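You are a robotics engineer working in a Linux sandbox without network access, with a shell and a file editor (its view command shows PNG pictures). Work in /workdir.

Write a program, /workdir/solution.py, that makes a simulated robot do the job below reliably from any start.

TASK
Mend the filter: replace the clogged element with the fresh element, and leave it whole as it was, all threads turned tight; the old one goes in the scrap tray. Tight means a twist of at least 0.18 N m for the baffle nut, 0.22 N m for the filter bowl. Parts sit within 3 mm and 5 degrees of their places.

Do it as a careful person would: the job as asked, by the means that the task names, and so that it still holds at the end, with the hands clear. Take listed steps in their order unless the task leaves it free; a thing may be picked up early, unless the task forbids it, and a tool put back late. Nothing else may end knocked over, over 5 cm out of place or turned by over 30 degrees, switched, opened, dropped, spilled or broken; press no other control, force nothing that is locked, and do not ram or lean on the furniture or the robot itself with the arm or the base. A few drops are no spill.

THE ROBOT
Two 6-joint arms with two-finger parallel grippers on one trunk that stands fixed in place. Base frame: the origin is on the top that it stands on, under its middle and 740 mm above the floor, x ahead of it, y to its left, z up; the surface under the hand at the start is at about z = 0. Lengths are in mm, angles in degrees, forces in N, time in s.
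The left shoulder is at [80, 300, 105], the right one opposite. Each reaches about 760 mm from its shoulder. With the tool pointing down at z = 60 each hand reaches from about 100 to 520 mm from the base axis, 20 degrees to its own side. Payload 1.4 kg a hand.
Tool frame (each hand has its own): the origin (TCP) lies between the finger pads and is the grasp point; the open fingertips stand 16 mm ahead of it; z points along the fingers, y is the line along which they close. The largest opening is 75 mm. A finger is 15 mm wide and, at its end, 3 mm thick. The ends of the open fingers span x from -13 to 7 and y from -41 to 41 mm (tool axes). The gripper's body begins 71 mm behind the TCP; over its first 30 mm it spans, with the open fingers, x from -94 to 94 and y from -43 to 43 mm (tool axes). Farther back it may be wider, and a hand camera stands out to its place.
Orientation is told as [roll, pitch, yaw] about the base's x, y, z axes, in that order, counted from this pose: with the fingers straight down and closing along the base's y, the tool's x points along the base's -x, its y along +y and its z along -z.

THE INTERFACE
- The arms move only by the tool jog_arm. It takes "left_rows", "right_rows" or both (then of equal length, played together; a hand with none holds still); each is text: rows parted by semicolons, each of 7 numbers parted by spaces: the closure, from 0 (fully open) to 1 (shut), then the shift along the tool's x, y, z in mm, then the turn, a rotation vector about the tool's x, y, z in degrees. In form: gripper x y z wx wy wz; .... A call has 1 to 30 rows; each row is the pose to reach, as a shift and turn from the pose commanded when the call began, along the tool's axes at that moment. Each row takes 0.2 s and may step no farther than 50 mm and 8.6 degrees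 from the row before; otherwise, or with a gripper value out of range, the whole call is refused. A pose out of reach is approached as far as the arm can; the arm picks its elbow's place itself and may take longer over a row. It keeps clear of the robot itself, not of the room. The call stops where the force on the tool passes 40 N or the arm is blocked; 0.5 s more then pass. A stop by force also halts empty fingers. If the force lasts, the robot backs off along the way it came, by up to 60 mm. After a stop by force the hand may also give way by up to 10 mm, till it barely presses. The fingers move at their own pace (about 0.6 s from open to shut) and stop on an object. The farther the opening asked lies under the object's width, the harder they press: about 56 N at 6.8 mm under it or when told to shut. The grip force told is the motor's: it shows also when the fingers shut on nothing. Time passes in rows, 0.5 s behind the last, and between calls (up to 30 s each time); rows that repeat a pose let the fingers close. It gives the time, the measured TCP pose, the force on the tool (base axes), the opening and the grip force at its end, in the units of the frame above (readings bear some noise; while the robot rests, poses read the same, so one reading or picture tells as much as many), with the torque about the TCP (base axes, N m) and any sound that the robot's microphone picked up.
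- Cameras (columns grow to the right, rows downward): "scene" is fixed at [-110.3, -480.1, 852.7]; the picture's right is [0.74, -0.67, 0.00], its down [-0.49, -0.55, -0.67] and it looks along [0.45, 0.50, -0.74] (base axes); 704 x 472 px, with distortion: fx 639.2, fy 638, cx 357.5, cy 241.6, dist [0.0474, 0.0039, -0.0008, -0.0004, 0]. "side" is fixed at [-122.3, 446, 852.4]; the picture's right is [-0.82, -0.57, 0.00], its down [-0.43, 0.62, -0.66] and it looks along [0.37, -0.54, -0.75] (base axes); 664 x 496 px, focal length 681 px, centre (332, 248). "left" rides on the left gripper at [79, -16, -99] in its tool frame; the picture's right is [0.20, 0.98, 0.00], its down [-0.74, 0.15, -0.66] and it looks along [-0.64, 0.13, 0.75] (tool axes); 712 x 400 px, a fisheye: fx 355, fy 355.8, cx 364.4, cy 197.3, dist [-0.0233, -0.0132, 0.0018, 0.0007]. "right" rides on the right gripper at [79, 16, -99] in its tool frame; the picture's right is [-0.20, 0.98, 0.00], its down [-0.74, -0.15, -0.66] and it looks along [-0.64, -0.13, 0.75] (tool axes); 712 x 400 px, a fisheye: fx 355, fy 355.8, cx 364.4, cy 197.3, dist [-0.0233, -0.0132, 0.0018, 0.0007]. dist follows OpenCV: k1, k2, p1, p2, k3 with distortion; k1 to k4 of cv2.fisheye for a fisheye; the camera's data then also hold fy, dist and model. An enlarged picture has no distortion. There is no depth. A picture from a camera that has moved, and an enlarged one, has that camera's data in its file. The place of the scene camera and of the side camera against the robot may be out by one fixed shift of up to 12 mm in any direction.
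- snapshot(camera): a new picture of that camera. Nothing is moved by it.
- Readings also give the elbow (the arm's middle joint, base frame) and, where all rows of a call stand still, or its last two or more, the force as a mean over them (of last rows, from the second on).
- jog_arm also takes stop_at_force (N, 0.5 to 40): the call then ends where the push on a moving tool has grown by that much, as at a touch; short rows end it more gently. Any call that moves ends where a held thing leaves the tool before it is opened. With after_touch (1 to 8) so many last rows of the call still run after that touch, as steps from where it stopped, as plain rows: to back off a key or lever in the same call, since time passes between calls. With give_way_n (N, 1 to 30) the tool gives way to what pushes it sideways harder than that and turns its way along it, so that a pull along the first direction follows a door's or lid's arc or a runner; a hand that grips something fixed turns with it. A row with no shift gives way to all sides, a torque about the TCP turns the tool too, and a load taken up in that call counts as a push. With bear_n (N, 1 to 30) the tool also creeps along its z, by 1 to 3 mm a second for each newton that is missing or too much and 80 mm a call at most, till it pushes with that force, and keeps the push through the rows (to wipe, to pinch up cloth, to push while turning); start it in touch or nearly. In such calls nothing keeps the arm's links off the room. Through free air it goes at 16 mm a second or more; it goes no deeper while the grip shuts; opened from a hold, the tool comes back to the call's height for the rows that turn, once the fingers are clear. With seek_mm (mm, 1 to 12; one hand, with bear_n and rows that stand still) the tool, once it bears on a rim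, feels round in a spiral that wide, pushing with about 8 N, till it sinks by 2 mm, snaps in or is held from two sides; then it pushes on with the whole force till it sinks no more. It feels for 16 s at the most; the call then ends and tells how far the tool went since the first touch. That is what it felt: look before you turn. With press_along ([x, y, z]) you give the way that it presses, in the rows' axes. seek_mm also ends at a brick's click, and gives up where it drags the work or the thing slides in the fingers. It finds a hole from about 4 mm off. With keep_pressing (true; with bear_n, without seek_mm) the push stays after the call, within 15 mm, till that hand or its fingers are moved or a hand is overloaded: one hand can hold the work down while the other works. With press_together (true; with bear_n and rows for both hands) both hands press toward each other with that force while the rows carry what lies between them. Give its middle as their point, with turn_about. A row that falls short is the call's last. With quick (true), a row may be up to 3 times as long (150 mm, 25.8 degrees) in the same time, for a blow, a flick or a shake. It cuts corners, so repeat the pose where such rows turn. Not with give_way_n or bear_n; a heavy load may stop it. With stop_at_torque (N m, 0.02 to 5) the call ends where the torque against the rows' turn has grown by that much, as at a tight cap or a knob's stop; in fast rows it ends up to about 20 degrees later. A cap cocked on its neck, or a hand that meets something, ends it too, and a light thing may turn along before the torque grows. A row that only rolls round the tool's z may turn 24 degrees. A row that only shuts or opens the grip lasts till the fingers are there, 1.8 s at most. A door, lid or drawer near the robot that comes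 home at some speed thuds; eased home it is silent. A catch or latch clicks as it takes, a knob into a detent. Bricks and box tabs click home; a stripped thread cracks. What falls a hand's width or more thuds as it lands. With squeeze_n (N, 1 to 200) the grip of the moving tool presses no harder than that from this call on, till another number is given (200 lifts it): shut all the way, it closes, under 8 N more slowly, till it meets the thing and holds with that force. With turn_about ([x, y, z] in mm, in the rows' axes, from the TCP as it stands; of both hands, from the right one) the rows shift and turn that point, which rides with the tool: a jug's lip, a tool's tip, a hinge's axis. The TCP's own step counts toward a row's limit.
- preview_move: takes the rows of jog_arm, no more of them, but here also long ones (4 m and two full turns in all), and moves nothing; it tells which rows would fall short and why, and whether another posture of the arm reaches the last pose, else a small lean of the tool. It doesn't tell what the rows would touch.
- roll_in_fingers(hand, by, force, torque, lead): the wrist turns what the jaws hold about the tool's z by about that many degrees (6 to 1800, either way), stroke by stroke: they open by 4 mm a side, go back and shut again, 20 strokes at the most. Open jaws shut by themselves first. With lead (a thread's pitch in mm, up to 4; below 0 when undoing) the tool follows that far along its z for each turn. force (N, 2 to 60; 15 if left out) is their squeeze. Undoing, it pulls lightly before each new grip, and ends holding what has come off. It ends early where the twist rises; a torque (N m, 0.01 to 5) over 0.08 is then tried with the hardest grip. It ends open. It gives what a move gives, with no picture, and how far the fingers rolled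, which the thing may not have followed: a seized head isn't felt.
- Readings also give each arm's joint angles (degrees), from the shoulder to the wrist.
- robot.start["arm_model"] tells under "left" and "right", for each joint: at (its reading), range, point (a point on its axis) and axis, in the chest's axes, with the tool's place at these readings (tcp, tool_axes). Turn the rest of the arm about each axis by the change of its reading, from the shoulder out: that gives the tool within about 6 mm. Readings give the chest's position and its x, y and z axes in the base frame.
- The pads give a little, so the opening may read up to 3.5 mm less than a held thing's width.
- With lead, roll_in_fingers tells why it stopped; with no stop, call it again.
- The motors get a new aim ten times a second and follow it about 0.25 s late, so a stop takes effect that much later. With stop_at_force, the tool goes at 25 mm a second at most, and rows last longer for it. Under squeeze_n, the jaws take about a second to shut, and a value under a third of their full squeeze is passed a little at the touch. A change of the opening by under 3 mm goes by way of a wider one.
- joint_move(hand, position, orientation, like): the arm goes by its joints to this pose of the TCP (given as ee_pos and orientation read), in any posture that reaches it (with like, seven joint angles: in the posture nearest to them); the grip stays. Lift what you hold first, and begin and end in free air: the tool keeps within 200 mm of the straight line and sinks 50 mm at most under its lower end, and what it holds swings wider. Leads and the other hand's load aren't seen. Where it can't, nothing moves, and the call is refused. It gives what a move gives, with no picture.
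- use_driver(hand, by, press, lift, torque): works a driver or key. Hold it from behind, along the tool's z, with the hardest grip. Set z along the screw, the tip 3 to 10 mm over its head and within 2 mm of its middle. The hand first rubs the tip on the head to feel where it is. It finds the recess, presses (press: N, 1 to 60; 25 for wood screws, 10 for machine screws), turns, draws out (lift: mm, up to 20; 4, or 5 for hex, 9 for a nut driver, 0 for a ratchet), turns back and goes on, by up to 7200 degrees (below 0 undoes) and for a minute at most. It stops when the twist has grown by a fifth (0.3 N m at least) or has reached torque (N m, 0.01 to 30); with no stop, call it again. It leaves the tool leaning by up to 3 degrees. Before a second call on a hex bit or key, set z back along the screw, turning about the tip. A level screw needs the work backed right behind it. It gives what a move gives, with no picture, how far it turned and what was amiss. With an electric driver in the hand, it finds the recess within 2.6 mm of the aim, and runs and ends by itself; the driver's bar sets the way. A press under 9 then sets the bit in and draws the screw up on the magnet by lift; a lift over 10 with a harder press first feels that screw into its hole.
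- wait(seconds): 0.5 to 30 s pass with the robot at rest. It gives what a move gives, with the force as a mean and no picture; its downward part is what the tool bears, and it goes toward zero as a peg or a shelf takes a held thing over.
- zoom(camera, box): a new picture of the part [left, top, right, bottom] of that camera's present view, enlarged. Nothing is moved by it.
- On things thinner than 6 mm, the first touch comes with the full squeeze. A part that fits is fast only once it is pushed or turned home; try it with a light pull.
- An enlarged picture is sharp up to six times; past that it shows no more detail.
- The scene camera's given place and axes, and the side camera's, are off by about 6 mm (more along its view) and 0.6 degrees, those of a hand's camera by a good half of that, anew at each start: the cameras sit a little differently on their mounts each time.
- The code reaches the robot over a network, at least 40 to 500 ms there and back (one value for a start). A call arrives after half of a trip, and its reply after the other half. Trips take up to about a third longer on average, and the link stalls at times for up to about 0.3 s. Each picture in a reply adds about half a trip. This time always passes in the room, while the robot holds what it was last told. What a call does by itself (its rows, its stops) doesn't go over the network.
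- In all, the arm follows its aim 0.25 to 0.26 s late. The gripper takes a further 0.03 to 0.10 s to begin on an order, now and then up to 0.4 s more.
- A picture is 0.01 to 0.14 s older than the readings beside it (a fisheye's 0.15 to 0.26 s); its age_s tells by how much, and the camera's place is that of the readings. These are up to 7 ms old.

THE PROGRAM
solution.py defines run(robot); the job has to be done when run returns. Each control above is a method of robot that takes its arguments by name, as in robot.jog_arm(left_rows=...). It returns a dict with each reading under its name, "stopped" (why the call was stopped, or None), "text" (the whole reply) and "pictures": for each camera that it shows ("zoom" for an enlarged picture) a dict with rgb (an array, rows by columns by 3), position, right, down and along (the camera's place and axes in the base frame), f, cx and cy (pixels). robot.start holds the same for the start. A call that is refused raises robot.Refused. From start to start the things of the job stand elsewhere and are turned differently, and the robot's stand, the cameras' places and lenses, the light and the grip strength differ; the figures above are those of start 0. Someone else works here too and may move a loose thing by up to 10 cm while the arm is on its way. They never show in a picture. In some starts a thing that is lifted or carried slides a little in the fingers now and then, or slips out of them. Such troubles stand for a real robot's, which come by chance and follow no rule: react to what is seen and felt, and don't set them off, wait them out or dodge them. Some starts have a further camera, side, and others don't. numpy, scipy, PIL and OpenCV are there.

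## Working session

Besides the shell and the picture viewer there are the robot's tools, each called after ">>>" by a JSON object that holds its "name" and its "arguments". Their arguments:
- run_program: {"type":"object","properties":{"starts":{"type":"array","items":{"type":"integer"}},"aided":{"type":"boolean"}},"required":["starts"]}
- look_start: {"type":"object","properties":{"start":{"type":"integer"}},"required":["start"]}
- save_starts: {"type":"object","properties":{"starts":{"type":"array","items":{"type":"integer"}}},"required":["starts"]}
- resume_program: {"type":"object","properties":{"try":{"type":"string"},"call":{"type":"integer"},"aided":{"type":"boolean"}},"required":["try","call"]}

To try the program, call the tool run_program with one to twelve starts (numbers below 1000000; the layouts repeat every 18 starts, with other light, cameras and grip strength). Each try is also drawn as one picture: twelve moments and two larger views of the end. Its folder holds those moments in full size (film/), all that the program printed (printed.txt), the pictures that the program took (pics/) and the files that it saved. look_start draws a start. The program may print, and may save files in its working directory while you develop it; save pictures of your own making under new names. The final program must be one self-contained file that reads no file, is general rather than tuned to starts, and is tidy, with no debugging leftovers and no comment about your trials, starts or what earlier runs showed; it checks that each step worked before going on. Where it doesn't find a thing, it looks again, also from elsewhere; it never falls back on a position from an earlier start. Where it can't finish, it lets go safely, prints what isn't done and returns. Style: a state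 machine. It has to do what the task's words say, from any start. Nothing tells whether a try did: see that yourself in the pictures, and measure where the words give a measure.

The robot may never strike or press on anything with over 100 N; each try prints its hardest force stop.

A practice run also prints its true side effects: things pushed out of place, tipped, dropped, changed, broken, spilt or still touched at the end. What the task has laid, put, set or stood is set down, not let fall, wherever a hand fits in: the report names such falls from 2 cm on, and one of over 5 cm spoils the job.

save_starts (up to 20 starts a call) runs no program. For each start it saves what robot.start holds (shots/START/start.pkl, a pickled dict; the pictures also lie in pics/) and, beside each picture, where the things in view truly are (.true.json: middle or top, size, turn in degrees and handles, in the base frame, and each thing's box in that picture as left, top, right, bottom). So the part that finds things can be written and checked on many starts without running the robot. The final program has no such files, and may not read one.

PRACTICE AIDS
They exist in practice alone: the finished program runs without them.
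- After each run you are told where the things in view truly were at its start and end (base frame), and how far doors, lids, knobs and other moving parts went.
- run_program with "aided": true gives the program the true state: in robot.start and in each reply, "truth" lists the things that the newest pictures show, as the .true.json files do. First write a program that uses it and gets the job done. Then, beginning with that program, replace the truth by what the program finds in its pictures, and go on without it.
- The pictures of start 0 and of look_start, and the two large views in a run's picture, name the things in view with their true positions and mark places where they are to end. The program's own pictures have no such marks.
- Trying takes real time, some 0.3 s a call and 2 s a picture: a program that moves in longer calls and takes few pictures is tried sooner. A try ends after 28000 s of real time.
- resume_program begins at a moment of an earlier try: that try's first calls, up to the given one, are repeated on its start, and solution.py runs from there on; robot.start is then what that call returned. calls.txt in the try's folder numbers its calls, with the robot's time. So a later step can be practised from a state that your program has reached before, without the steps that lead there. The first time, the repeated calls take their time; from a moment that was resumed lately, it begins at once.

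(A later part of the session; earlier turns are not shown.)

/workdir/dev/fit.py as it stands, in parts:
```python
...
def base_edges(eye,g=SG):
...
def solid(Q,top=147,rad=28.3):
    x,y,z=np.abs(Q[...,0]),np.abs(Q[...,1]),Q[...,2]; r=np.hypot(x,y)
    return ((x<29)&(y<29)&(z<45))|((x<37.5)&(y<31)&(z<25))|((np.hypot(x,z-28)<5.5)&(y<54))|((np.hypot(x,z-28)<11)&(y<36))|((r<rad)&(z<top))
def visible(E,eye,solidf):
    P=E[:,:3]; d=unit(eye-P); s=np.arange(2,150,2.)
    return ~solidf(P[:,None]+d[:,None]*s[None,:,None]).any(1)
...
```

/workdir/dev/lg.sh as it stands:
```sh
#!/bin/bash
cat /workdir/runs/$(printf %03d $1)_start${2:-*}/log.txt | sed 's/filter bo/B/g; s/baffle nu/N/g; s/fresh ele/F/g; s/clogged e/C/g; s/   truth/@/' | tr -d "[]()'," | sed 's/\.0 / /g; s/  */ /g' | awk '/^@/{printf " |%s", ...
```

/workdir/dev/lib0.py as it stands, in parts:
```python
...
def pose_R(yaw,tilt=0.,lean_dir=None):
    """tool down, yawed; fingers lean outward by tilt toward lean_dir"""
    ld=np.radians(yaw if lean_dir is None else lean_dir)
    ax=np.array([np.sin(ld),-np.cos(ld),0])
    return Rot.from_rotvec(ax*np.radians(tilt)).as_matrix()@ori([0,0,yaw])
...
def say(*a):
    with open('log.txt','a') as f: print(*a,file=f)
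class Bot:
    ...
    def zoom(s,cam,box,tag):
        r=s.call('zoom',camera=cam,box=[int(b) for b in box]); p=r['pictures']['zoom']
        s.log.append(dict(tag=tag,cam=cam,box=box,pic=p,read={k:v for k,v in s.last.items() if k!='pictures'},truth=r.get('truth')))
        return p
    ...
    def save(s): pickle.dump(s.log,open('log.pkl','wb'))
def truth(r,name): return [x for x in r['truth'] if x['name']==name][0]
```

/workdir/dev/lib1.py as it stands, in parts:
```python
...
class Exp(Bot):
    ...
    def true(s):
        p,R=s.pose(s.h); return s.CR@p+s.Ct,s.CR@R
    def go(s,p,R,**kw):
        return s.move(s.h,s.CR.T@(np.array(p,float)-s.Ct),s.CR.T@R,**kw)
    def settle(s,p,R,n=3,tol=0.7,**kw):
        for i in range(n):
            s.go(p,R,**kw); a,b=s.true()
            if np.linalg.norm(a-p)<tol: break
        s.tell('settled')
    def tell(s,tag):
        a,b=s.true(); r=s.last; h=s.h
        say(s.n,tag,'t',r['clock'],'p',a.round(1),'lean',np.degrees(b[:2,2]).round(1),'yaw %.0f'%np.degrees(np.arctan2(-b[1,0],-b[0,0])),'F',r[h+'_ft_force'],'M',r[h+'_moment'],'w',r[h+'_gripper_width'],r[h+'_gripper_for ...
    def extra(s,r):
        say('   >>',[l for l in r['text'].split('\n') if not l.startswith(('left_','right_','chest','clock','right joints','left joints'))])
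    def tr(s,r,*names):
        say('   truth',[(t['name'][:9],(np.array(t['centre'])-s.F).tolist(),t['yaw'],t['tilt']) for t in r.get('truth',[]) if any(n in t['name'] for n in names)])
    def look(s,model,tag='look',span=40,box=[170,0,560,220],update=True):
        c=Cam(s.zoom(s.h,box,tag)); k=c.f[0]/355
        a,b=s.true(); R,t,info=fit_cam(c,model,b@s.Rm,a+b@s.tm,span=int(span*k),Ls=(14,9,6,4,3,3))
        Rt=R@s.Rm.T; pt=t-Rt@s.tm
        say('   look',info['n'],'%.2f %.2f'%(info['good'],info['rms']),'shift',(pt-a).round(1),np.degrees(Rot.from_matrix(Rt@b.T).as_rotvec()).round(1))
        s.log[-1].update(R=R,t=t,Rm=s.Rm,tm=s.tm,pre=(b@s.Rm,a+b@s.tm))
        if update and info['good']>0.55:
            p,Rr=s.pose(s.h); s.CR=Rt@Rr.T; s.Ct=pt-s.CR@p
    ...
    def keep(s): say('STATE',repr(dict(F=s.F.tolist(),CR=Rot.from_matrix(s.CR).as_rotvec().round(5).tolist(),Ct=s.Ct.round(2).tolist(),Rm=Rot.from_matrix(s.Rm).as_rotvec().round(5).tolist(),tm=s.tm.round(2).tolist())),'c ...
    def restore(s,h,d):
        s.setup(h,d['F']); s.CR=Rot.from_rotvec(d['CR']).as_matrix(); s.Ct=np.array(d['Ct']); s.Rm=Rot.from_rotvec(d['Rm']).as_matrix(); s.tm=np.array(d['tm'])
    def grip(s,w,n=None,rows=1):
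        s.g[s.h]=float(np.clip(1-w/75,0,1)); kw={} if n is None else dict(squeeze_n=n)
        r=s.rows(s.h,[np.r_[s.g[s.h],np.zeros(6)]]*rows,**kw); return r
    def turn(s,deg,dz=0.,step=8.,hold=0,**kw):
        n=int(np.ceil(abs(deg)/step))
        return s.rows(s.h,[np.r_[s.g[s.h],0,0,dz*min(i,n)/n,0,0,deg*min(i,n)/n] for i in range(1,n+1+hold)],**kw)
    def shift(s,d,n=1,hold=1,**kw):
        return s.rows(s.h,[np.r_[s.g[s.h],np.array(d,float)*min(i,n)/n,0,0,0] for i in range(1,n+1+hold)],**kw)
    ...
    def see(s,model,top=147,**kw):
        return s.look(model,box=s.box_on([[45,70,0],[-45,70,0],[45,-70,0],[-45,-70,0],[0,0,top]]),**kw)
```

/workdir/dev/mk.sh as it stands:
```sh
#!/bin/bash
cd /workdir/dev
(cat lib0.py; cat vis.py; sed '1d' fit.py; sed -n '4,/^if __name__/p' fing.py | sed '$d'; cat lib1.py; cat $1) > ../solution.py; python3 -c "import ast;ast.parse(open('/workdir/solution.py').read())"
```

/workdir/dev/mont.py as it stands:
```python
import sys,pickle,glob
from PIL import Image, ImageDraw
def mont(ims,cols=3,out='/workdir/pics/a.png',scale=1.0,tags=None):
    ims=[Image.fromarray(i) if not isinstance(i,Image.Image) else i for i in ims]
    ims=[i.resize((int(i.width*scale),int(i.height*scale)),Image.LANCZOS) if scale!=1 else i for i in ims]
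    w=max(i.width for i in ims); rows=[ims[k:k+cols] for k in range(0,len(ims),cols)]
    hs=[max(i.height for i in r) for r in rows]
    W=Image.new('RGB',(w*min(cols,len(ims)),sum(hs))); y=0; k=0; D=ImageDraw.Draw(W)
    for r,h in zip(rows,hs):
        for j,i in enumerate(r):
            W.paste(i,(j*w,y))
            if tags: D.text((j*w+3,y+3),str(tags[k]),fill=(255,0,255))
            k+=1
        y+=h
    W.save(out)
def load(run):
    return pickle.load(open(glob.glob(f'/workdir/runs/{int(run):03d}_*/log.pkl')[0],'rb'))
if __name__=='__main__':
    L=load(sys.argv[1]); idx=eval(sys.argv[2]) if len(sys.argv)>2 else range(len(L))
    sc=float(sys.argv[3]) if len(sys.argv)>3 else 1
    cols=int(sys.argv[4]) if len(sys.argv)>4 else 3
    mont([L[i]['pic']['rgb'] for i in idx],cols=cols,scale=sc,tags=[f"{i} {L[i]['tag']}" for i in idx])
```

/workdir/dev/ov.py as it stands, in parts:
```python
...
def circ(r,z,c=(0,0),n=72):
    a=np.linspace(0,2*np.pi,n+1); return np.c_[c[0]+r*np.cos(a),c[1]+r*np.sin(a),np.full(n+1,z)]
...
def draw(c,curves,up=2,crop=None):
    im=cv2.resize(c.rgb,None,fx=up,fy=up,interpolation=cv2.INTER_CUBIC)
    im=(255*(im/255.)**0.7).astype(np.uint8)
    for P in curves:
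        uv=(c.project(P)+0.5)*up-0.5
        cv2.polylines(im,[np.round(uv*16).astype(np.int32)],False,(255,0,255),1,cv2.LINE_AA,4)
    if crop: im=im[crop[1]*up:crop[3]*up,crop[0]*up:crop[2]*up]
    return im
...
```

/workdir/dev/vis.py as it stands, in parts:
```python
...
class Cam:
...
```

```bash
cd /workdir/dev; ./lg.sh 14; python3 mont.py 14 "range(5)" 0.55 3
```

```text
 look 131 0.74 0.41 shift 1. 2.1 -0.4 0.5 -0.2 -0.2
4 settled t 143.5 p 0.7 1.1 135.1 lean 0.1 -0.2 yaw 41 F -3.1 -3.5 -3.1 M 0.07 0 -0.01 w 75.3 0.1 q4 83 q6 -1 
 look 125 0.72 0.26 shift -1.5 0.1 -2.9 0.2 0.7 0.1
7 settled t 148.1 p 0.5 0. 111.2 lean 0.3 0.1 yaw -40 F 3.4 3.7 1.1 M -0.07 0.01 0.04 w 45.2 0 q4 76 q6 71 
 look 92 0.80 0.37 shift -1.5 -3. 2.9 -0.5 -1.5 0.4
10 settled t 150.5 p 0.6 0.2 111.3 lean -0.2 -0. yaw -39 F -1.3 0 -0.5 M 0.01 0 0.04 w 45.2 0 q4 77 q6 71 
STATE {F: 280 -110 0 CR: 0.0426 -0.05697 0.00653 Ct: -278.35 118.76 -10.71 Rm: -0.51448 -0.63147 1.69337 tm: 81.36 18.44 -102.74} calls 10
11 grip t 152 p -0.7 -1.3 111.4 lean -0.5 -0.1 yaw -39 F -1 0.4 0.1 M -0.03 0 -0.01 w 25 21.5 q4 77 q6 71 
 look 95 0.79 0.40 shift -0. 0. 0. -0.2 -0.4 -0.3
13 t t 154 p -0.7 -1.2 111.4 lean -0.4 -0. yaw -36 F -1.1 -0.5 -0.2 M 0.03 -0.04 -0.08 w 25 25.7 q4 77 q6 68  | N 0 0 99 -90 0
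14 t t 155.2 p -0.7 -1. 111.6 lean -0.7 0.2 yaw -32 F -0.6 1.1 1.3 M -0.08 -0.05 -0.09 w 24.9 24.7 q4 78 q6 64  | N 0 0 99 -86 0
15 t t 156.3 p -0.7 -0.9 111.7 lean -0.9 0.2 yaw -29 F 0.3 0 0.2 M -0.02 0 -0.09 w 24.9 24.9 q4 78 q6 60  | N 0 0 99 -83 0
16 t t 157.5 p -0.7 -0.9 111.7 lean -0.8 0.4 yaw -25 F -1.1 -0.5 -0.1 M 0 0 -0.12 w 24.8 24.8 q4 78 q6 57  | N 0 0 99 -80 0
17 t t 158.7 p -0.7 -0.9 112. lean -0.8 0.3 yaw -20 F -2.1 -1.3 -1.1 M 0.22 -0.17 -0.1 w 24.8 24.3 q4 78 q6 53  | N 0 0 99 -75 0
18 t t 159.9 p -0.5 -0.7 112.2 lean -0.9 0.3 yaw -16 F -1.2 -2.5 -0.2 M 0.19 -0.07 -0.04 w 24.7 24.3 q4 78 q6 49  | N 0 0 99 -71 0
19 t t 163.9 p 0.9 -1.9 113.3 lean -0.1 -0.2 yaw 120 F -0.3 1.9 1.4 M 0.05 -0.35 -0.09 w 24.8 24.5 q4 78 q6 -72  | N 0 0 99 63 0
20 pull 0.4 t 164.9 p 0. -2.6 113.7 lean -0.5 -0.6 yaw 120 F -1.8 -2 -5.2 M 0.08 -0.35 -0.02 w 24.8 24.6 q4 78 q6 -73  | N 0 0 99 63 0 | N 0 0 100 -134 0
26 pull -0.1 t 178.5 p -0.3 -2.2 113.3 lean -0.6 -0.4 yaw 120 F -2 -2.7 -6 M 0.2 -0.32 0.01 w 24.1 24.3 q4 78 q6 -73  | N 0 0 100 -134 0 | N 0 0 100 24 0
32 pull 0.3 t 192.2 p -0.2 -2.8 114. lean -0.5 -0.8 yaw 120 F -4.5 -4.9 -7 M 0.28 -0.54 0.03 w 25.3 25.9 q4 78 q6 -72  | N 0 0 100 24 0 | N 0 0 101 -174 0
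38 pull 0.2 t 205.8 p 0.3 -3. 114.3 lean -0.6 -0.6 yaw 120 F -2.6 -2.5 -6.3 M 0.14 -0.24 -0.01 w 23.8 24.6 q4 78 q6 -73  | N 0 0 101 -173 0 | N 0 0 101 -14 0
44 pull 0.2 t 219.5 p 0.1 -2.5 114.9 lean -1. -0.2 yaw 120 F -2.1 -2.3 -6.1 M 0.12 -0.22 -0.01 w 25.3 22.6 q4 79 q6 -73  | N 0 0 101 -13 0 | N 0 0 102 143 0
50 pull 0.2 t 233.2 p -0.2 -2.6 115.1 lean -0.6 -0.5 yaw 120 F -2.3 -2.1 -5.6 M 0.01 -0.24 -0.05 w 23.4 23.7 q4 78 q6 -72  | N 0 0 102 143 0 | N 0 0 102 -58 0
56 pull 0.5 t 247.1 p 0.3 -3.4 115.9 lean -0.9 -0.6 yaw 120 F -0.4 0.6 -4.5 M 0.15 -0.25 -0.09 w 25.4 25.3 q4 79 q6 -73  | N 0 0 102 -58 0 | N 0 0 102 98 0
62 pull 0.4 t 261 p 0.2 -3.1 116.2 lean -0.9 -1.1 yaw 120 F -2 -3 -5.2 M 0.06 -0.25 0 w 23.9 24.1 q4 79 q6 -73  | N 0 0 102 98 0 | N 0 0 103 -103 0
68 pull 0.4 t 274.6 p -0. -2.6 116.8 lean -0.7 -0.5 yaw 120 F -1.3 -2.1 -6.1 M 0.19 -0.31 -0.03 w 25.4 26.8 q4 79 q6 -73  | N 0 0 103 -102 0 | N 0 0 103 53 0
74 pull 0.5 t 288.4 p 0. -2.6 117.6 lean -0.7 -0.4 yaw 120 F -2.5 -2.1 -6.2 M -0.01 -0.36 -0.03 w 23.6 23.2 q4 79 q6 -73  | N 0 0 103 53 0 | N 0 0 104 -147 0
80 pull 0.2 t 302.1 p 0.3 -3.1 117.8 lean -0.9 -0.8 yaw 120 F -1.8 -1.7 -5.7 M 0.12 -0.24 -0.01 w 25.1 25.5 q4 80 q6 -73  | N 0 0 104 -147 0 | N 0 0 104 7 0
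86 pull 0.3 t 315.7 p 0.3 -3.5 118.9 lean -0.6 -1. yaw 120 F -1.8 -3.4 -6.2 M 0.01 -0.29 -0.01 w 23.8 23.6 q4 80 q6 -72  | N 0 0 104 7 0 | N 0 0 105 168 0
92 pull 0.5 t 329.6 p 0.1 -2.5 118.5 lean -0.9 -0.6 yaw 120 F -2 -1.7 -5.6 M 0.08 -0.17 -0.04 w 25.2 22.9 q4 80 q6 -73  | N 0 0 105 168 0 | N 0 0 106 -37 2
98 pull 5 t 343.3 p 1. -1.8 124.1 lean -0.4 0.1 yaw 120 F -0.2 -0.3 -1.7 M -0.02 -0.03 0.01 w 23.5 23.5 q4 80 q6 -73  | N 1 1 111 -37 3
98 end t 343.3 p 1. -1.8 124.1 lean -0.4 0.1 yaw 120 F -0.2 -0.3 -1.7 M -0.02 -0.03 0.01 w 23.5 23.5 q4 80 q6 -73 
STATE {F: 280 -110 0 CR: 0.0426 -0.05697 0.00653 Ct: -278.35 118.76 -10.71 Rm: -0.51448 -0.63147 1.69337 tm: 81.36 18.44 -102.74} calls 98
 look 104 0.30 0.36 shift 1. 3.1 6. -1.4 -0.5 -0.9
```

View /workdir/pics/a.png

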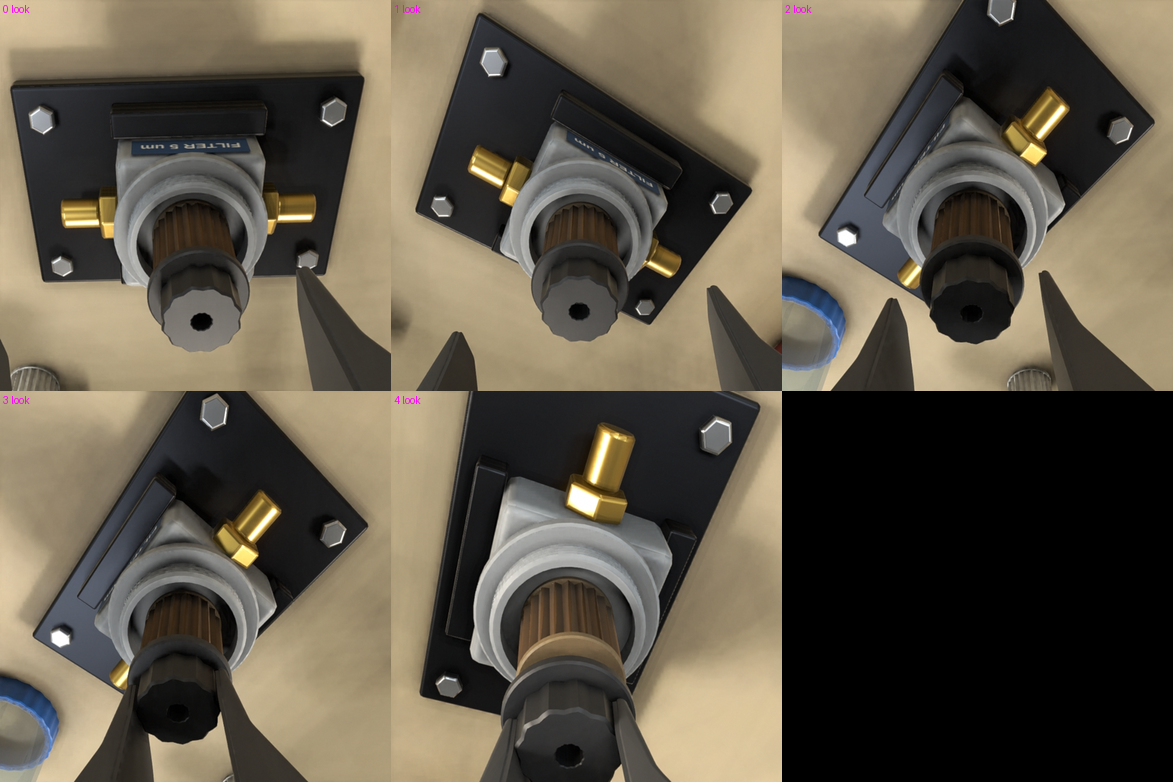

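```bash
cd /workdir/dev
cat > e11.py <<'E'
ST=dict(F=[280,-110,0],CR=[0.0426,-0.05697,0.00653],Ct=[-278.35,118.76,-10.71],Rm=[-0.51448,-0.63147,1.69337],tm=[81.36,18.44,-102.74])
def bare(eye):
    E=base_edges(eye); return E[visible(E,eye,lambda Q:solid(Q,60,27)|solid(Q,110,17.5))]
def run(robot):
    b=Exp(robot); b.restore('right',ST); b.g['right']=1; az=b.az; h='right'; BOX=[200,0,520,300]
    try:
        r=b.shift([0,0,-20],n=4); b.tell('up'); b.tr(r,'nut','clog')
        r=b.turn(80); b.tell('t'); b.tr(r,'nut'); b.look(bare,box=BOX,span=10)
        r=b.go([-110,-50,145],pose_R(30),step=20); b.tell('over'); b.tr(r,'nut'); b.zoom(h,BOX,'held')
        r=b.go([-110,-50,35],pose_R(30),step=20); b.tell('low'); b.tr(r,'nut')
        r=b.shift([0,0,25],n=12,stop_at_force=4); b.tell('down'); b.tr(r,'nut')
        r=b.grip(55); b.tell('open'); b.tr(r,'nut')
        r=b.go([-110,-50,70],pose_R(30),step=20); b.zoom(h,BOX,'parked')
        r=b.go([-110,-50,140],pose_R(30),step=20)
        b.go(-20*b.u+[0,0,140],pose_R(az),hold=2); b.see(bare,110,span=15)
        b.settle([0,0,125],pose_R(az)); b.see(bare,110,span=10)
        b.settle([0,0,84],pose_R(az)); b.see(bare,110,span=10); b.settle([0,0,84],pose_R(az)); b.keep()
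        r=b.grip(0,15); b.tell('grip'); b.tr(r,'clog')
        for i in range(6):
            r=b.shift([0,0,-10],n=2); b.tell('up'); b.tr(r,'clog')
        b.look(bare,box=BOX,span=10)
        r=b.go([-90,70,145],pose_R(50),step=20); b.tell('over'); b.tr(r,'clog'); b.zoom(h,BOX,'held')
        r=b.go([-90,70,45],pose_R(50),step=20); b.tell('low'); b.tr(r,'clog')
        r=b.shift([0,0,25],n=12,stop_at_force=4); b.tell('down'); b.tr(r,'clog')
        r=b.grip(60); b.tell('open'); b.tr(r,'clog')
        r=b.go([-90,70,135],pose_R(50),step=20)
        for yaw,d,z in ((0,20,135),(az,0,125),(90,0,125),(0,-20,125),(-30,0,125),(az,30,125)):
            u=np.array([np.cos(np.radians(yaw)),np.sin(np.radians(yaw)),0])
            b.go(-d*u+[0,0,z],pose_R(yaw),hold=2); b.see(bare,110,span=10)
        b.tell('end'); b.keep()
    finally: b.save()
E
./mk.sh e11.py; tail -2 ../runs/014_start1/calls.txt
```

```text
179 343.3 s jog_arm
180 343.3 s zoom
```

>>> {"name": "resume_program", "arguments": {"try": "014_start1", "call": 179, "aided": true}}

```text
start 1: the program ran to its end; ended at 410 s after 50 calls; force stops 0; side effects: none; picture: runs/015_start1/film.png
truly, at the start (base frame, mm): fresh element middle [399.0, -196.0, 20.0], turned -103.0 degrees; baffle nut middle [280.0, -110.0, 99.0], turned -90.0 degrees; filter bowl middle [280.0, -110.0, 99.0], turned -90.0 degrees; clogged element middle [280.0, -110.0, 70.0], turned -90.0 degrees; scrap tray top [290.0, 110.0, 4.0], turned -90.0 degrees; scrap tray middle [290.0, 110.0, 13.0], turned -90.0 degrees; leaflet middle [621.0, -136.0, 133.0], turned -86.0 degrees
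truly, at the end (base frame, mm): fresh element middle [399.0, -196.0, 20.0], turned -103.0 degrees; baffle nut middle [162.0, -167.0, 9.0], turned -147.0 degrees; filter bowl middle [250.0, -243.0, 49.0], turned -169.0 degrees; clogged element middle [182.0, -43.0, 20.0], turned -80.0 degrees; scrap tray top [290.0, 110.0, 4.0], turned -90.0 degrees; scrap tray middle [290.0, 110.0, 13.0], turned -90.0 degrees; leaflet middle [621.0, -136.0, 133.0], turned -86.0 degrees
```

```bash
cd /workdir/dev; ./lg.sh 15; python3 mont.py 15 "[0,1,2,5,6,7,8,9,11]" 0.55 3
```

```text
1 up t 346 p 1.5 -0.5 146.1 lean 0. 0.4 yaw 120 F -0.5 -0.5 -0.6 M 0.01 0.01 -0.01 w 25.4 22.7 q4 85 q6 -73  | N 3 4 132 -57 2 C 0 0 70 -90 0
2 t t 348.6 p 1.1 0.3 146. lean -0.2 0.3 yaw 41 F 1.2 2.1 0 M -0.02 0.04 0.07 w 25.4 22.7 q4 86 q6 -1  | N 1 4 131 -136 1
 look 125 0.83 0.43 shift 1.4 3.6 -3. 0.6 1.2 0.2
4 over t 351.3 p -108.2 -48.7 145. lean -0.2 0.3 yaw 30 F 0.5 0.8 0.2 M 0.05 0.03 0.04 w 25.4 22.7 q4 86 q6 16  | N -110 -46 140 -147 2
6 low t 353.4 p -112.1 -51.1 37. lean -0.1 0.1 yaw 30 F 0.5 0 0.3 M 0.02 0.02 0.01 w 25.4 22.6 q4 61 q6 16  | N -117 -55 33 -147 2
7 down t 356.7 p -112.4 -50.7 14. lean -0.2 0.2 yaw 30 F 0.3 0.9 0.4 M -0.02 0 0.05 w 25.4 23.1 q4 55 q6 16 stopped in row 13 right hand: the force on the tool changed by as much as was asked; the commanded pose now lies on the rows line as far along as the tool got | N -118 -57 10 -147 2
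8 open t 357.6 p -112.4 -50.7 14. lean -0.2 0.1 yaw 30 F -0.5 -0.8 -0.3 M 0.01 -0.03 0.01 w 55.1 0.1 q4 55 q6 16  | N -118 -57 9 -147 0
 look 126 0.77 0.43 shift -0.1 1.5 1.5 -0.4 -0. -0.5
16 settled t 366.1 p 2.1 1.1 124.5 lean 0. 0.3 yaw 41 F -1.9 -0.3 -2.2 M 0 -0.1 0 w 55.1 0 q4 80 q6 -2 
 look 124 0.73 0.39 shift -0.8 -1.8 -0.9 -0. -0.9 -0. 
20 settled t 369.8 p 1.4 1.4 83.5 lean 0.2 -0. yaw 41 F 3.2 2.3 1.6 M 0.03 0.07 0.02 w 55.1 0.1 q4 72 q6 -1 
 look 118 0.74 0.32 shift -0.2 -2.9 -0.6 0.3 1.3 0.2
24 settled t 373.1 p -0.3 -0.2 83.2 lean -0.1 -0.1 yaw 41 F 0.7 -0.2 -0.6 M -0.02 -0.04 0.01 w 55.1 0 q4 72 q6 -0 
STATE {F: 280 -110 0 CR: 0.04903 -0.02992 0.0031 Ct: -280.7 120.56 -5.41 Rm: -0.51448 -0.63147 1.69337 tm: 81.36 18.44 -102.74} calls 24
25 grip t 375.7 p 0.4 -0.5 83.2 lean 0.1 -0.2 yaw 41 F -0.7 0.7 -0.9 M -0.01 0.01 -0.02 w 28.9 13.6 q4 72 q6 -0  | C 0 0 70 -90 0
26 up t 376.9 p 1. -0.8 92.3 lean 0.1 -0.1 yaw 41 F -1.5 -0.8 -1 M 0.03 0 0.01 w 28.9 13.8 q4 74 q6 -0  | C 1 0 79 -90 0
27 up t 378.1 p 1.1 -0.2 102.6 lean 0.1 -0.1 yaw 41 F 0.5 -0.8 -1.2 M 0.01 -0.01 0.04 w 28.9 14.1 q4 76 q6 -0  | C 2 1 90 -90 0
28 up t 379.3 p 0.9 -0.8 112.6 lean 0.1 -0.2 yaw 41 F -0.6 -0.4 -1 M 0.06 -0.01 0 w 28.9 13.9 q4 78 q6 -0  | C 2 1 100 -90 0
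29 up t 380.5 p 0.8 -0.9 123.2 lean 0.2 -0.1 yaw 41 F -0.1 -1 -1.5 M 0.05 -0.04 0 w 28.9 13.6 q4 80 q6 -0  | C 2 2 110 -90 0
30 up t 381.6 p 1.1 -0.5 133.5 lean 0.4 0.1 yaw 41 F -0.7 -0.6 -0.9 M 0.02 -0.02 0.01 w 28.9 13.2 q4 83 q6 -0  | C 3 3 121 -90 0
31 up t 382.8 p 0.5 -0.7 145.5 lean 0.6 0.3 yaw 41 F 0.8 -0.2 -0.2 M 0.02 -0.02 0.03 w 28.9 13.2 q4 85 q6 -0  | C 3 3 132 -90 1
 look 120 0.91 0.40 shift 2.2 2.4 0.1 0.2 -0.1 -0.3
33 over t 385.2 p -89.4 68.7 145.4 lean -0.1 -0.1 yaw 50 F 0.2 -1.7 -0.9 M 0.01 -0.03 0.05 w 28.9 12.8 q4 86 q6 11  | C -94 73 130 -81 1
35 low t 387.3 p -89.8 72. 46. lean -0.1 -0.2 yaw 50 F -0.9 0 1 M -0.04 0.01 -0.01 w 28.9 13.8 q4 63 q6 11  | C -97 69 31 -81 1
36 down t 389.3 p -91. 70.8 35.5 lean -0. -0.1 yaw 50 F 0.2 0.3 0.8 M -0.02 0.02 0.01 w 28.9 13.6 q4 61 q6 11 stopped in row 7 right hand: the force on the tool changed by as much as was asked; the commanded pose now lies on the rows line as far along as the tool got | C -98 67 20 -81 1
37 open t 390.3 p -91. 70.7 35.5 lean -0. -0.1 yaw 50 F 0.3 -0.7 -0.1 M 0.02 -0.02 0.03 w 60.3 0 q4 61 q6 11  | C -98 67 20 -80 0
 look 131 0.75 0.38 shift -0.8 0.2 2.2 -0.1 -0.1 0.1
 look 125 0.68 0.32 shift -0.9 0.2 -1.5 -0.4 -0.3 -0.2
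 look 98 0.87 0.20 shift -0.7 1.5 -1.6 0.2 0.7 -0. 
 look 129 0.74 0.32 shift 1.9 -3.3 2.1 0. -0.7 0.3
 look 105 0.74 0.40 shift -2.4 0.8 1.2 -0.6 -1.3 -0.2
 look 124 0.73 0.38 shift 1.4 1.2 -0.4 0.5 1.2 -0.2
50 end t 410.2 p -19.4 -17.9 125.2 lean -0.8 0.4 yaw 40 F 1 0.9 0.4 M 0 0.01 0 w 60.3 0 q4 80 q6 -1 
STATE {F: 280 -110 0 CR: 0.04456 -0.04076 -0.00504 Ct: -277.28 125.17 -7.08 Rm: -0.51448 -0.63147 1.69337 tm: 81.36 18.44 -102.74} calls 50
```

View /workdir/pics/a.png

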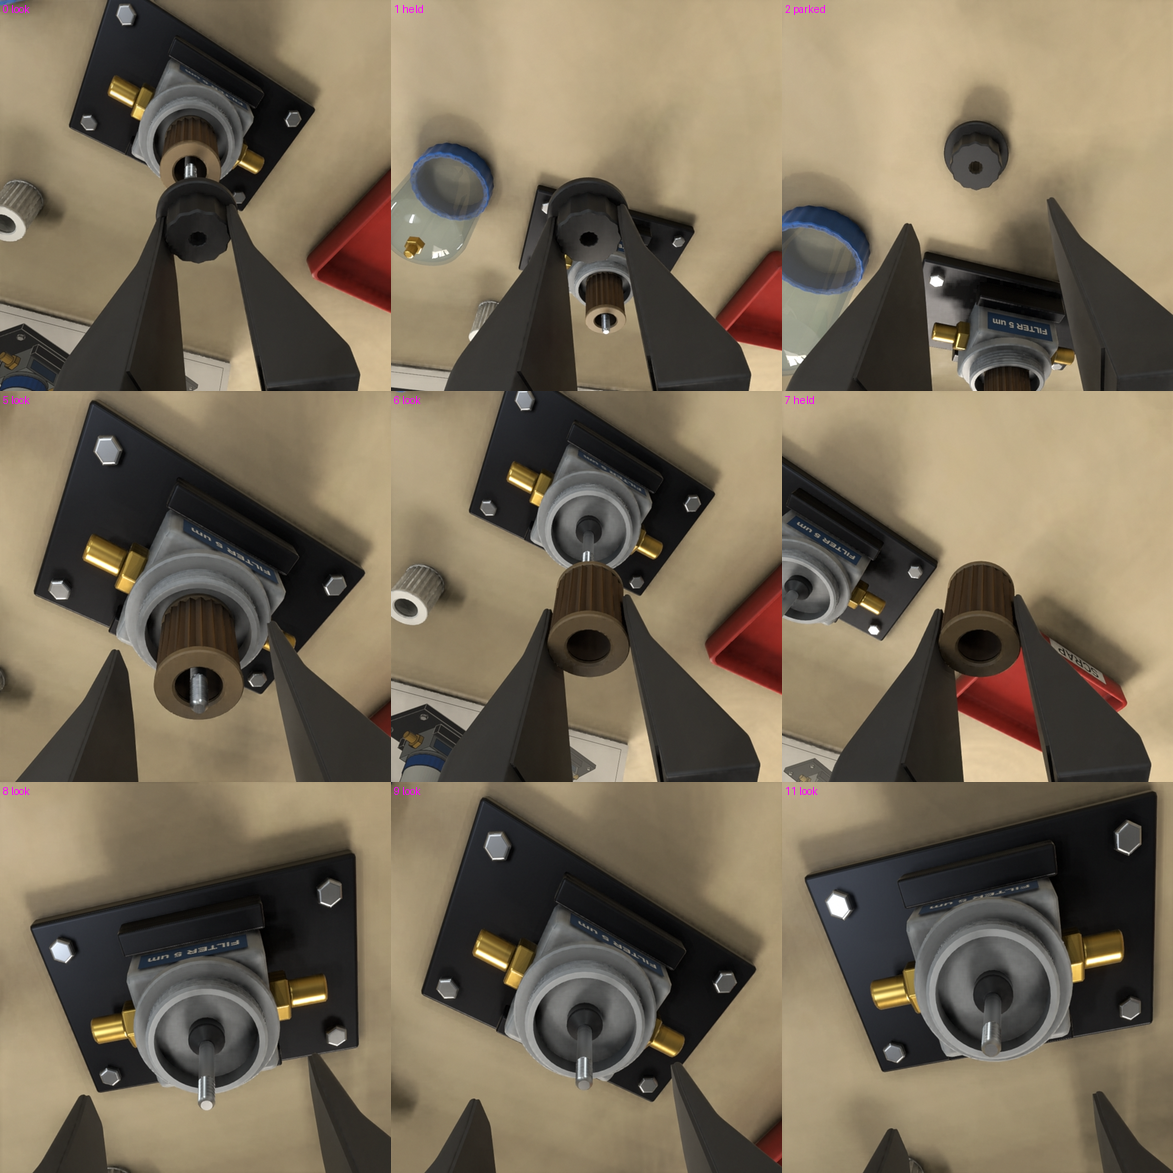

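```bash
cd /workdir/dev; cat > t12.py <<'E'
from ov import *
from mont import load
L=load(15)
def cam(i):
    c=Cam(L[i]['pic']); c.R=L[i]['R']; c.t=L[i]['t']; return c
C=[circ(28,50),circ(25,60),circ(22,60),circ(7.5,56),circ(7.5,50),circ(3,97)]
C2=[circ(15,90),circ(8,90),circ(3,97),circ(25,60)]
mont([draw(cam(8),C,2,(240,320,540,620)),draw(cam(11),C,2,(220,220,520,520)),draw(cam(5),C2,2,(210,330,510,630)),draw(cam(9),C,2,(200,300,500,600))],cols=2)
E
python3 t12.py
```

```text
(no output)
```

View /workdir/pics/a.png

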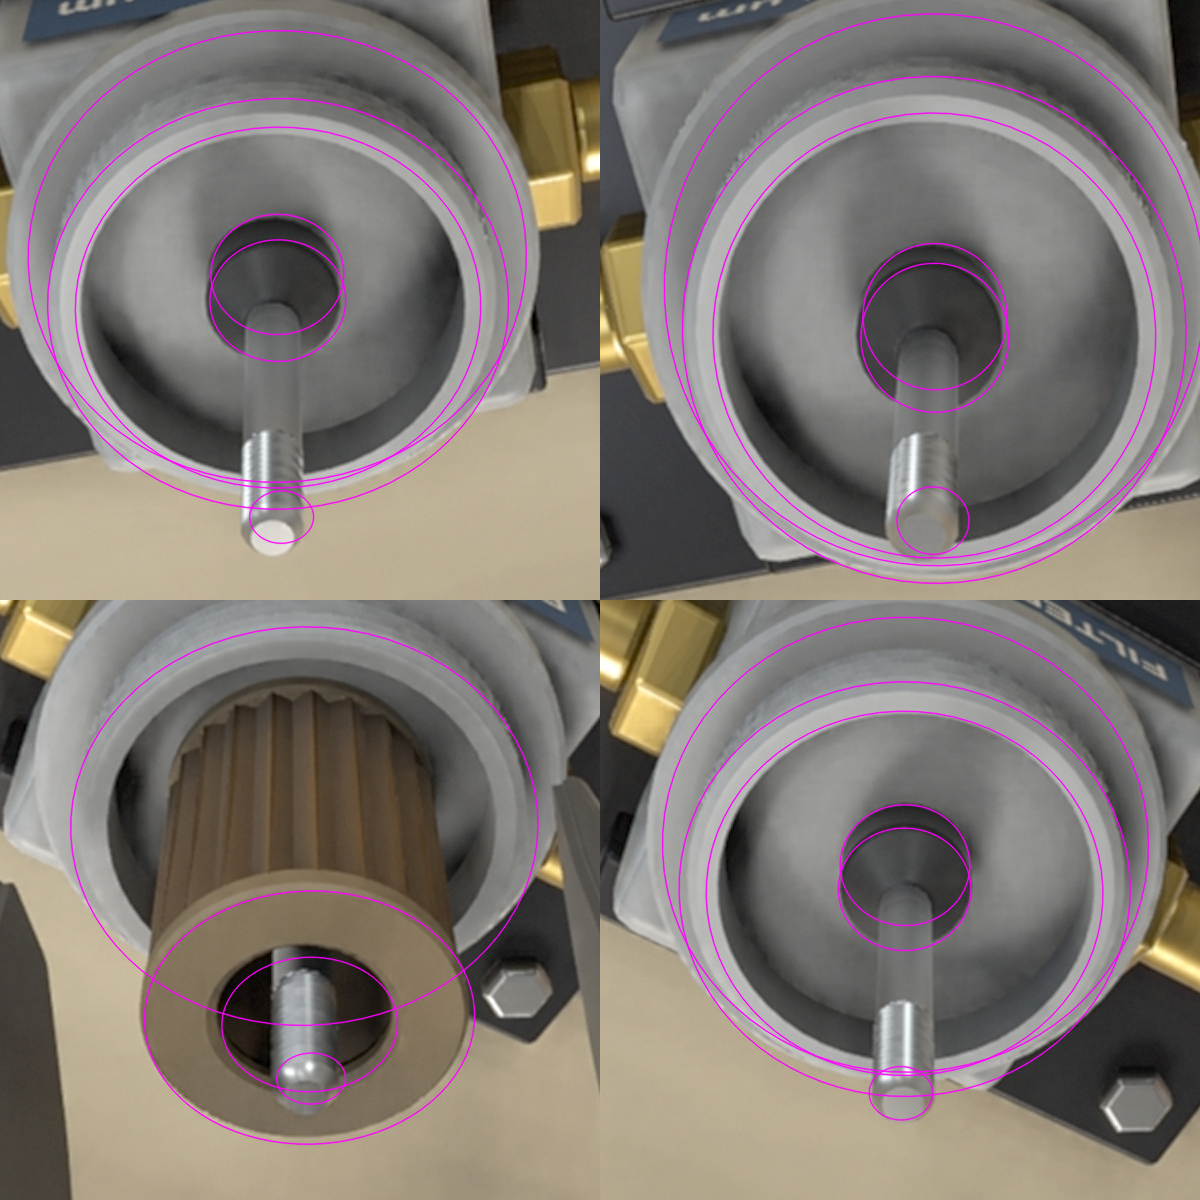

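```bash
cd /workdir/dev
cat > e12.py <<'E'
ST=dict(F=[280,-110,0],CR=[0.0426,-0.05697,0.00653],Ct=[-278.35,118.76,-10.71],Rm=[-0.51448,-0.63147,1.69337],tm=[81.36,18.44,-102.74])
def run(robot):
    b=Exp(robot); b.restore('right',ST); b.g['right']=1; az=b.az; h='right'; BOX=[200,0,520,300]
    def nut(r): return np.array(truth(r,'baffle nut')['centre'])-b.F
    def wshift(d,**kw): return b.shift(b.true()[1].T@np.array(d,float),**kw)
    try:
        r=b.shift([0,0,-1])
        for off in ([0,0],[2,0],[0,3],[-4,0]):
            say('== off',off)
            for i in range(4):
                e=np.r_[off,112]-nut(r)
                if not e[:2].any() and abs(e[2])<2: break
                r=wshift(e*[.8,.8,1])
            b.tell('above'); b.tr(r,'nut')
            r=b.shift([0,0,0],n=10,bear_n=4); b.tell('press'); b.tr(r,'nut'); b.extra(r)
            for k in range(2):
                r=b.turn(80,bear_n=4); b.tell('turn'); b.tr(r,'nut')
            z=b.true()[0][2]; r=b.shift([0,0,-6]); dz=b.true()[0][2]-z; b.tell('pull %.1f'%dz); b.tr(r,'nut')
            for k in range(4):
                r=b.turn(-42); b.tr(r,'nut')
            r=b.shift([0,0,-3]); b.tell('free?'); b.tr(r,'nut')
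            if nut(r)[2]<108: break
            r=b.turn(8)
    finally: b.save()
E
./mk.sh e12.py
```

```text
(no output)
```

>>> {"name": "resume_program", "arguments": {"try": "014_start1", "call": 179, "aided": true}}

```text
start 1: the program ran to its end; ended at 366 s after 14 calls; force stops 0; side effects: filter nut is still touched; picture: runs/016_start1/film.png
truly, at the start (base frame, mm): fresh element middle [399.0, -196.0, 20.0], turned -103.0 degrees; baffle nut middle [280.0, -110.0, 99.0], turned -90.0 degrees; filter bowl middle [280.0, -110.0, 99.0], turned -90.0 degrees; clogged element middle [280.0, -110.0, 70.0], turned -90.0 degrees; scrap tray top [290.0, 110.0, 4.0], turned -90.0 degrees; scrap tray middle [290.0, 110.0, 13.0], turned -90.0 degrees; leaflet middle [621.0, -136.0, 133.0], turned -86.0 degrees
truly, at the end (base frame, mm): fresh element middle [399.0, -196.0, 20.0], turned -103.0 degrees; baffle nut middle [280.0, -110.0, 105.0], turned -46.0 degrees; filter bowl middle [250.0, -243.0, 49.0], turned -169.0 degrees; clogged element middle [280.0, -110.0, 70.0], turned -90.0 degrees; scrap tray top [290.0, 110.0, 4.0], turned -90.0 degrees; scrap tray middle [290.0, 110.0, 13.0], turned -90.0 degrees; leaflet middle [621.0, -136.0, 133.0], turned -86.0 degrees
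```

```bash
cd /workdir/dev; ./lg.sh 16
```

```text
== off 0 0
5 above t 349.3 p -0.9 -3.6 126. lean -0.4 0.1 yaw 120 F 0.3 0.6 0.1 M 0 0 -0.03 w 25.4 23.1 q4 80 q6 -73  | N -1 -1 112 -57 1
6 press t 352.1 p 0.4 -2.1 118.3 lean 0. 0.4 yaw 120 F 2.2 1.2 4.8 M 0.02 0.03 0.04 w 25.3 21.9 q4 78 q6 -73  | N 0 0 105 -56 0
 >> 
7 turn t 354.7 p 0.4 -2. 117.8 lean 1.9 1.4 yaw 41 F 0.7 1.8 8.3 M -0.17 -0.22 0.05 w 25.1 21.4 q4 77 q6 -2  | N 0 0 105 -134 0
8 turn t 357.3 p -0.6 -1.8 115.4 lean 0.3 0.7 yaw -39 F 1.3 0.3 3.7 M 0.12 -0.15 0.04 w 24.9 21.4 q4 77 q6 70  | N 0 0 105 146 0
9 pull 0.4 t 358.3 p -1.3 -2.6 115.9 lean 0. 0.5 yaw -39 F -0.4 1 -1.4 M 0.04 -0.03 -0.01 w 24.9 22 q4 78 q6 70  | N 0 0 105 146 0 | N 0 0 105 -174 0 | N 0 0 105 -131 0 | N 0 0 105 -89 0 | N 0 0 105 -46 0
14 free? t 366.4 p 0.1 -3.2 117.7 lean 0.4 0.1 yaw 128 F -1.7 -0.1 -1.3 M -0.02 -0.1 -0.01 w 24.9 21.8 q4 78 q6 -81  | N 0 0 105 -46 0
```

```bash
cd /workdir/dev; cat > e12.py <<'E'
ST=dict(F=[280,-110,0],CR=[0.0426,-0.05697,0.00653],Ct=[-278.35,118.76,-10.71],Rm=[-0.51448,-0.63147,1.69337],tm=[81.36,18.44,-102.74])
def run(robot):
    b=Exp(robot); b.restore('right',ST); b.g['right']=1; az=b.az; h='right'; BOX=[200,0,520,300]
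    def nut(r): return np.array(truth(r,'baffle nut')['centre'])-b.F
    def wshift(d,**kw): return b.shift(b.true()[1].T@np.array(d,float),**kw)
    try:
        r=b.shift([0,0,-1]); r=b.turn(80)
        for off in ([2,0],[0,3],[-4,0],[0,-5]):
            say('== off',off)
            for i in range(6):
                e=np.r_[off,112]-nut(r)
                if not e[:2].any() and abs(e[2])<2: break
                r=wshift(e*[.6,.6,.8])
            b.tell('above'); b.tr(r,'nut')
            r=b.shift([0,0,0],n=10,bear_n=4); b.tell('press'); b.tr(r,'nut')
            r=b.turn(80,bear_n=4); b.tell('turn'); b.tr(r,'nut')
            z=b.true()[0][2]; r=b.shift([0,0,-6]); dz=b.true()[0][2]-z; b.tell('pull %.1f'%dz); b.tr(r,'nut'); a=0
            while nut(r)[2]<108 and a<190:
                r=b.turn(-20); b.tr(r,'nut'); a+=20
            r=b.shift([0,0,-3]); b.tell('free?'); b.tr(r,'nut')
            if nut(r)[2]<108: break
            r=b.turn(a-80+.1)
    finally: b.save()
E
./mk.sh e12.py
```

```text
(no output)
```

>>> {"name": "resume_program", "arguments": {"try": "014_start1", "call": 179, "aided": true}}

```text
start 1: the program ran to its end; ended at 371 s after 20 calls; force stops 0; side effects: filter nut is still touched; picture: runs/017_start1/film.png
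truly, at the start (base frame, mm): fresh element middle [399.0, -196.0, 20.0], turned -103.0 degrees; baffle nut middle [280.0, -110.0, 99.0], turned -90.0 degrees; filter bowl middle [280.0, -110.0, 99.0], turned -90.0 degrees; clogged element middle [280.0, -110.0, 70.0], turned -90.0 degrees; scrap tray top [290.0, 110.0, 4.0], turned -90.0 degrees; scrap tray middle [290.0, 110.0, 13.0], turned -90.0 degrees; leaflet middle [621.0, -136.0, 133.0], turned -86.0 degrees
truly, at the end (base frame, mm): fresh element middle [399.0, -196.0, 20.0], turned -103.0 degrees; baffle nut middle [280.0, -110.0, 106.0], turned -15.0 degrees; filter bowl middle [250.0, -243.0, 49.0], turned -169.0 degrees; clogged element middle [280.0, -110.0, 70.0], turned -90.0 degrees; scrap tray top [290.0, 110.0, 4.0], turned -90.0 degrees; scrap tray middle [290.0, 110.0, 13.0], turned -90.0 degrees; leaflet middle [621.0, -136.0, 133.0], turned -86.0 degrees
```

```bash
cd /workdir/dev; ./lg.sh 17
```

```text
== off 2 0
6 above t 351.9 p 2. -2.3 126.4 lean -0.4 0.3 yaw 41 F 1 -0.1 -1.3 M -0.01 0.01 0.02 w 25.4 22.8 q4 82 q6 -2  | N 2 0 112 -136 1
7 press t 354.7 p 0.5 -2.1 119. lean -0.6 0.6 yaw 41 F 1.3 2.6 6.2 M -0.09 -0.06 0 w 25.4 22.4 q4 80 q6 -2  | N 0 0 105 -136 0
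8 turn t 357.2 p -0.2 -2. 115.9 lean -0.5 1. yaw -39 F -2.5 -1.3 2 M 0.03 -0.12 0.07 w 25 21.7 q4 78 q6 70  | N 0 0 105 145 0
9 pull 0.3 t 358.2 p -0.7 -2.2 116.2 lean -0.6 0.8 yaw -39 F -3.3 -2.3 -1.6 M 0.15 -0.09 0.04 w 25 21.5 q4 78 q6 70  | N 0 0 105 145 0 | N 0 0 105 163 0 | N 0 0 105 -177 0 | N 0 0 105 -156 0 | N 0 0 105 -136 0 | N 0 0 105 -116 1 | N 0 0 105 -96 1 | N 0 0 105 -76 2 | N 0 0 106 -56 3 | N 0 0 106 -36 3 | N 0 0 106 -15 3
20 free? t 371 p 1. -3.8 117.1 lean -0.7 -0.2 yaw 160 F -1.6 -0.3 -0.1 M -0.03 -0.04 -0.03 w 25.3 22 q4 79 q6 -114  | N 0 0 106 -15 3
```

```bash
cd /workdir/dev; sed -i 's/r=b.shift(\[0,0,-6\])/r=b.shift([0,0,-13],n=2)/; s/(\[2,0\],\[0,3\],\[-4,0\],\[0,-5\])/([0,3],[-4,0],[0,-5],[6,0])/' e12.py; ./mk.sh e12.py
```

```text
(no output)
```

>>> {"name": "resume_program", "arguments": {"try": "014_start1", "call": 179, "aided": true}}

```text
start 1: the program ran to its end; ended at 410 s after 45 calls; force stops 0; side effects: filter nut is still touched; picture: runs/018_start1/film.png
truly, at the start (base frame, mm): fresh element middle [399.0, -196.0, 20.0], turned -103.0 degrees; baffle nut middle [280.0, -110.0, 99.0], turned -90.0 degrees; filter bowl middle [280.0, -110.0, 99.0], turned -90.0 degrees; clogged element middle [280.0, -110.0, 70.0], turned -90.0 degrees; scrap tray top [290.0, 110.0, 4.0], turned -90.0 degrees; scrap tray middle [290.0, 110.0, 13.0], turned -90.0 degrees; leaflet middle [621.0, -136.0, 133.0], turned -86.0 degrees
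truly, at the end (base frame, mm): fresh element middle [399.0, -196.0, 20.0], turned -103.0 degrees; baffle nut middle [287.0, -109.0, 116.0], turned -135.0 degrees; filter bowl middle [250.0, -243.0, 49.0], turned -169.0 degrees; clogged element middle [280.0, -110.0, 70.0], turned -90.0 degrees; scrap tray top [290.0, 110.0, 4.0], turned -90.0 degrees; scrap tray middle [290.0, 110.0, 13.0], turned -90.0 degrees; leaflet middle [621.0, -136.0, 133.0], turned -86.0 degrees
```

```bash
cd /workdir/dev; ./lg.sh 18
```

```text
== off 0 3
6 above t 351.9 p -0.7 1. 126.8 lean -0.4 0.3 yaw 41 F 0 0.5 -0.4 M 0.01 0.03 -0.03 w 25.4 22.5 q4 82 q6 -1  | N 0 3 112 -136 1
7 press t 354.6 p -0.5 -0.5 119.5 lean -0.4 -0.2 yaw 41 F 3.5 0.6 4.5 M 0.01 0.03 -0.01 w 24.8 22 q4 80 q6 -1  | N 0 0 105 -136 0
8 turn t 357.2 p -1.5 -0.5 116. lean -0. 0.1 yaw -39 F 2 1 4.7 M 0.01 -0.03 0.06 w 24.8 22.1 q4 78 q6 70  | N 0 0 105 146 0
9 pull 0.9 t 358.4 p -2.2 -1.3 117. lean -1. -0.5 yaw -39 F -2 -1.5 -6.4 M 0.2 -0.14 0 w 25 22.6 q4 79 q6 70  | N 0 0 105 146 0 | N 0 0 105 164 0 | N 0 0 105 -175 0 | N 0 0 105 -155 0 | N 0 1 108 -135 0
14 free? t 364.3 p -0.4 0.4 124.9 lean -0.2 -0.3 yaw 41 F -2 -1.8 -1.3 M 0 -0.05 -0.01 w 25 21.5 q4 82 q6 -1  | N 1 2 110 -135 1
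== off -4 0
18 above t 368 p -4.9 -2.3 127. lean -0.2 -0.3 yaw 41 F 1.7 1.3 0.4 M -0.01 0.03 0.04 w 25 21.6 q4 82 q6 -1  | N -4 0 113 -134 1
19 press t 370.7 p -6. -2.9 122.5 lean 0.2 0.1 yaw 41 F 2.3 1.5 4.7 M -0.02 -0.05 -0.02 w 25 21.5 q4 80 q6 -1  | N -5 -2 109 -134 1
20 turn t 373.3 p -6.6 2.9 120.1 lean 0.5 1.4 yaw -39 F 2.8 1.3 5.1 M 0.01 -0.02 0.04 w 25 21.2 q4 78 q6 71  | N -6 5 109 146 0
21 pull 6.5 t 374.6 p -8.6 0.5 126.6 lean -0.6 0.8 yaw -39 F -0.7 -0.8 -0.2 M 0.04 -0.01 0.02 w 25 21.5 q4 80 q6 71  | N -8 4 115 146 1
22 free? t 375.6 p -8.1 0.9 130.2 lean -0.7 0.8 yaw -39 F -3.3 -0.6 -2.5 M 0.08 -0.03 -0.02 w 25 20.8 q4 81 q6 71  | N -7 5 119 146 1
== off 0 -5
29 above t 384.3 p -0.3 -6.9 126.1 lean -0.3 0.2 yaw 40 F -0.1 0.1 -1.1 M 0 0 0 w 25 21.6 q4 82 q6 -2  | N 0 -4 112 -135 1
30 press t 387 p 0.5 -6.9 122.6 lean 0.1 0.6 yaw 40 F 1.2 2.8 5.8 M 0.05 0 0.01 w 25 21.3 q4 80 q6 -2  | N 0 -5 109 -134 2
31 turn t 389.6 p -2.7 -5.5 120.1 lean -0.9 1.3 yaw -39 F 0.6 1.8 3.6 M 0.05 -0.02 0.05 w 25 21.3 q4 79 q6 69  | N -3 -3 109 146 1
32 pull 6 t 390.8 p -0.8 -4.9 126.1 lean -0.8 1.1 yaw -39 F -0.8 0 -0.8 M 0.08 0.01 0.01 w 25 21.2 q4 80 q6 70  | N 0 -2 115 146 1
33 free? t 391.8 p -0.5 -5.4 129.1 lean -0.7 1.1 yaw -39 F 0.1 0 0.1 M 0.04 0.03 0.05 w 25 21.2 q4 81 q6 70  | N 1 -2 118 146 1
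== off 6 0
40 above t 400.2 p 6.2 -0.4 127.1 lean -0.1 0.2 yaw 40 F -0.9 0.4 0.2 M -0.01 0 0 w 25 21.2 q4 82 q6 -1  | N 7 1 113 -135 1
41 press t 403 p 5.7 -0.5 123.5 lean -0.1 0.2 yaw 40 F 1.9 0.6 5.6 M 0 0.01 0.05 w 25 21.8 q4 81 q6 -1  | N 6 1 109 -135 1
42 turn t 405.6 p 1.9 -0.7 120.8 lean -0.8 0.2 yaw -39 F 0.4 0.5 4 M 0.02 0 0.04 w 25 20.8 q4 80 q6 70  | N 3 1 109 146 1
43 pull 7.2 t 406.7 p 4.1 0.7 128. lean -0.5 0.6 yaw -39 F 0 -1.1 -0.5 M 0.03 0 0.04 w 25 21.6 q4 81 q6 70  | N 6 3 116 146 1
44 free? t 407.7 p 3.5 0.5 131. lean -0.5 0.6 yaw -39 F -0.6 -0.3 0 M 0.06 0.03 0.03 w 25 20.7 q4 82 q6 70  | N 6 3 119 146 1
```

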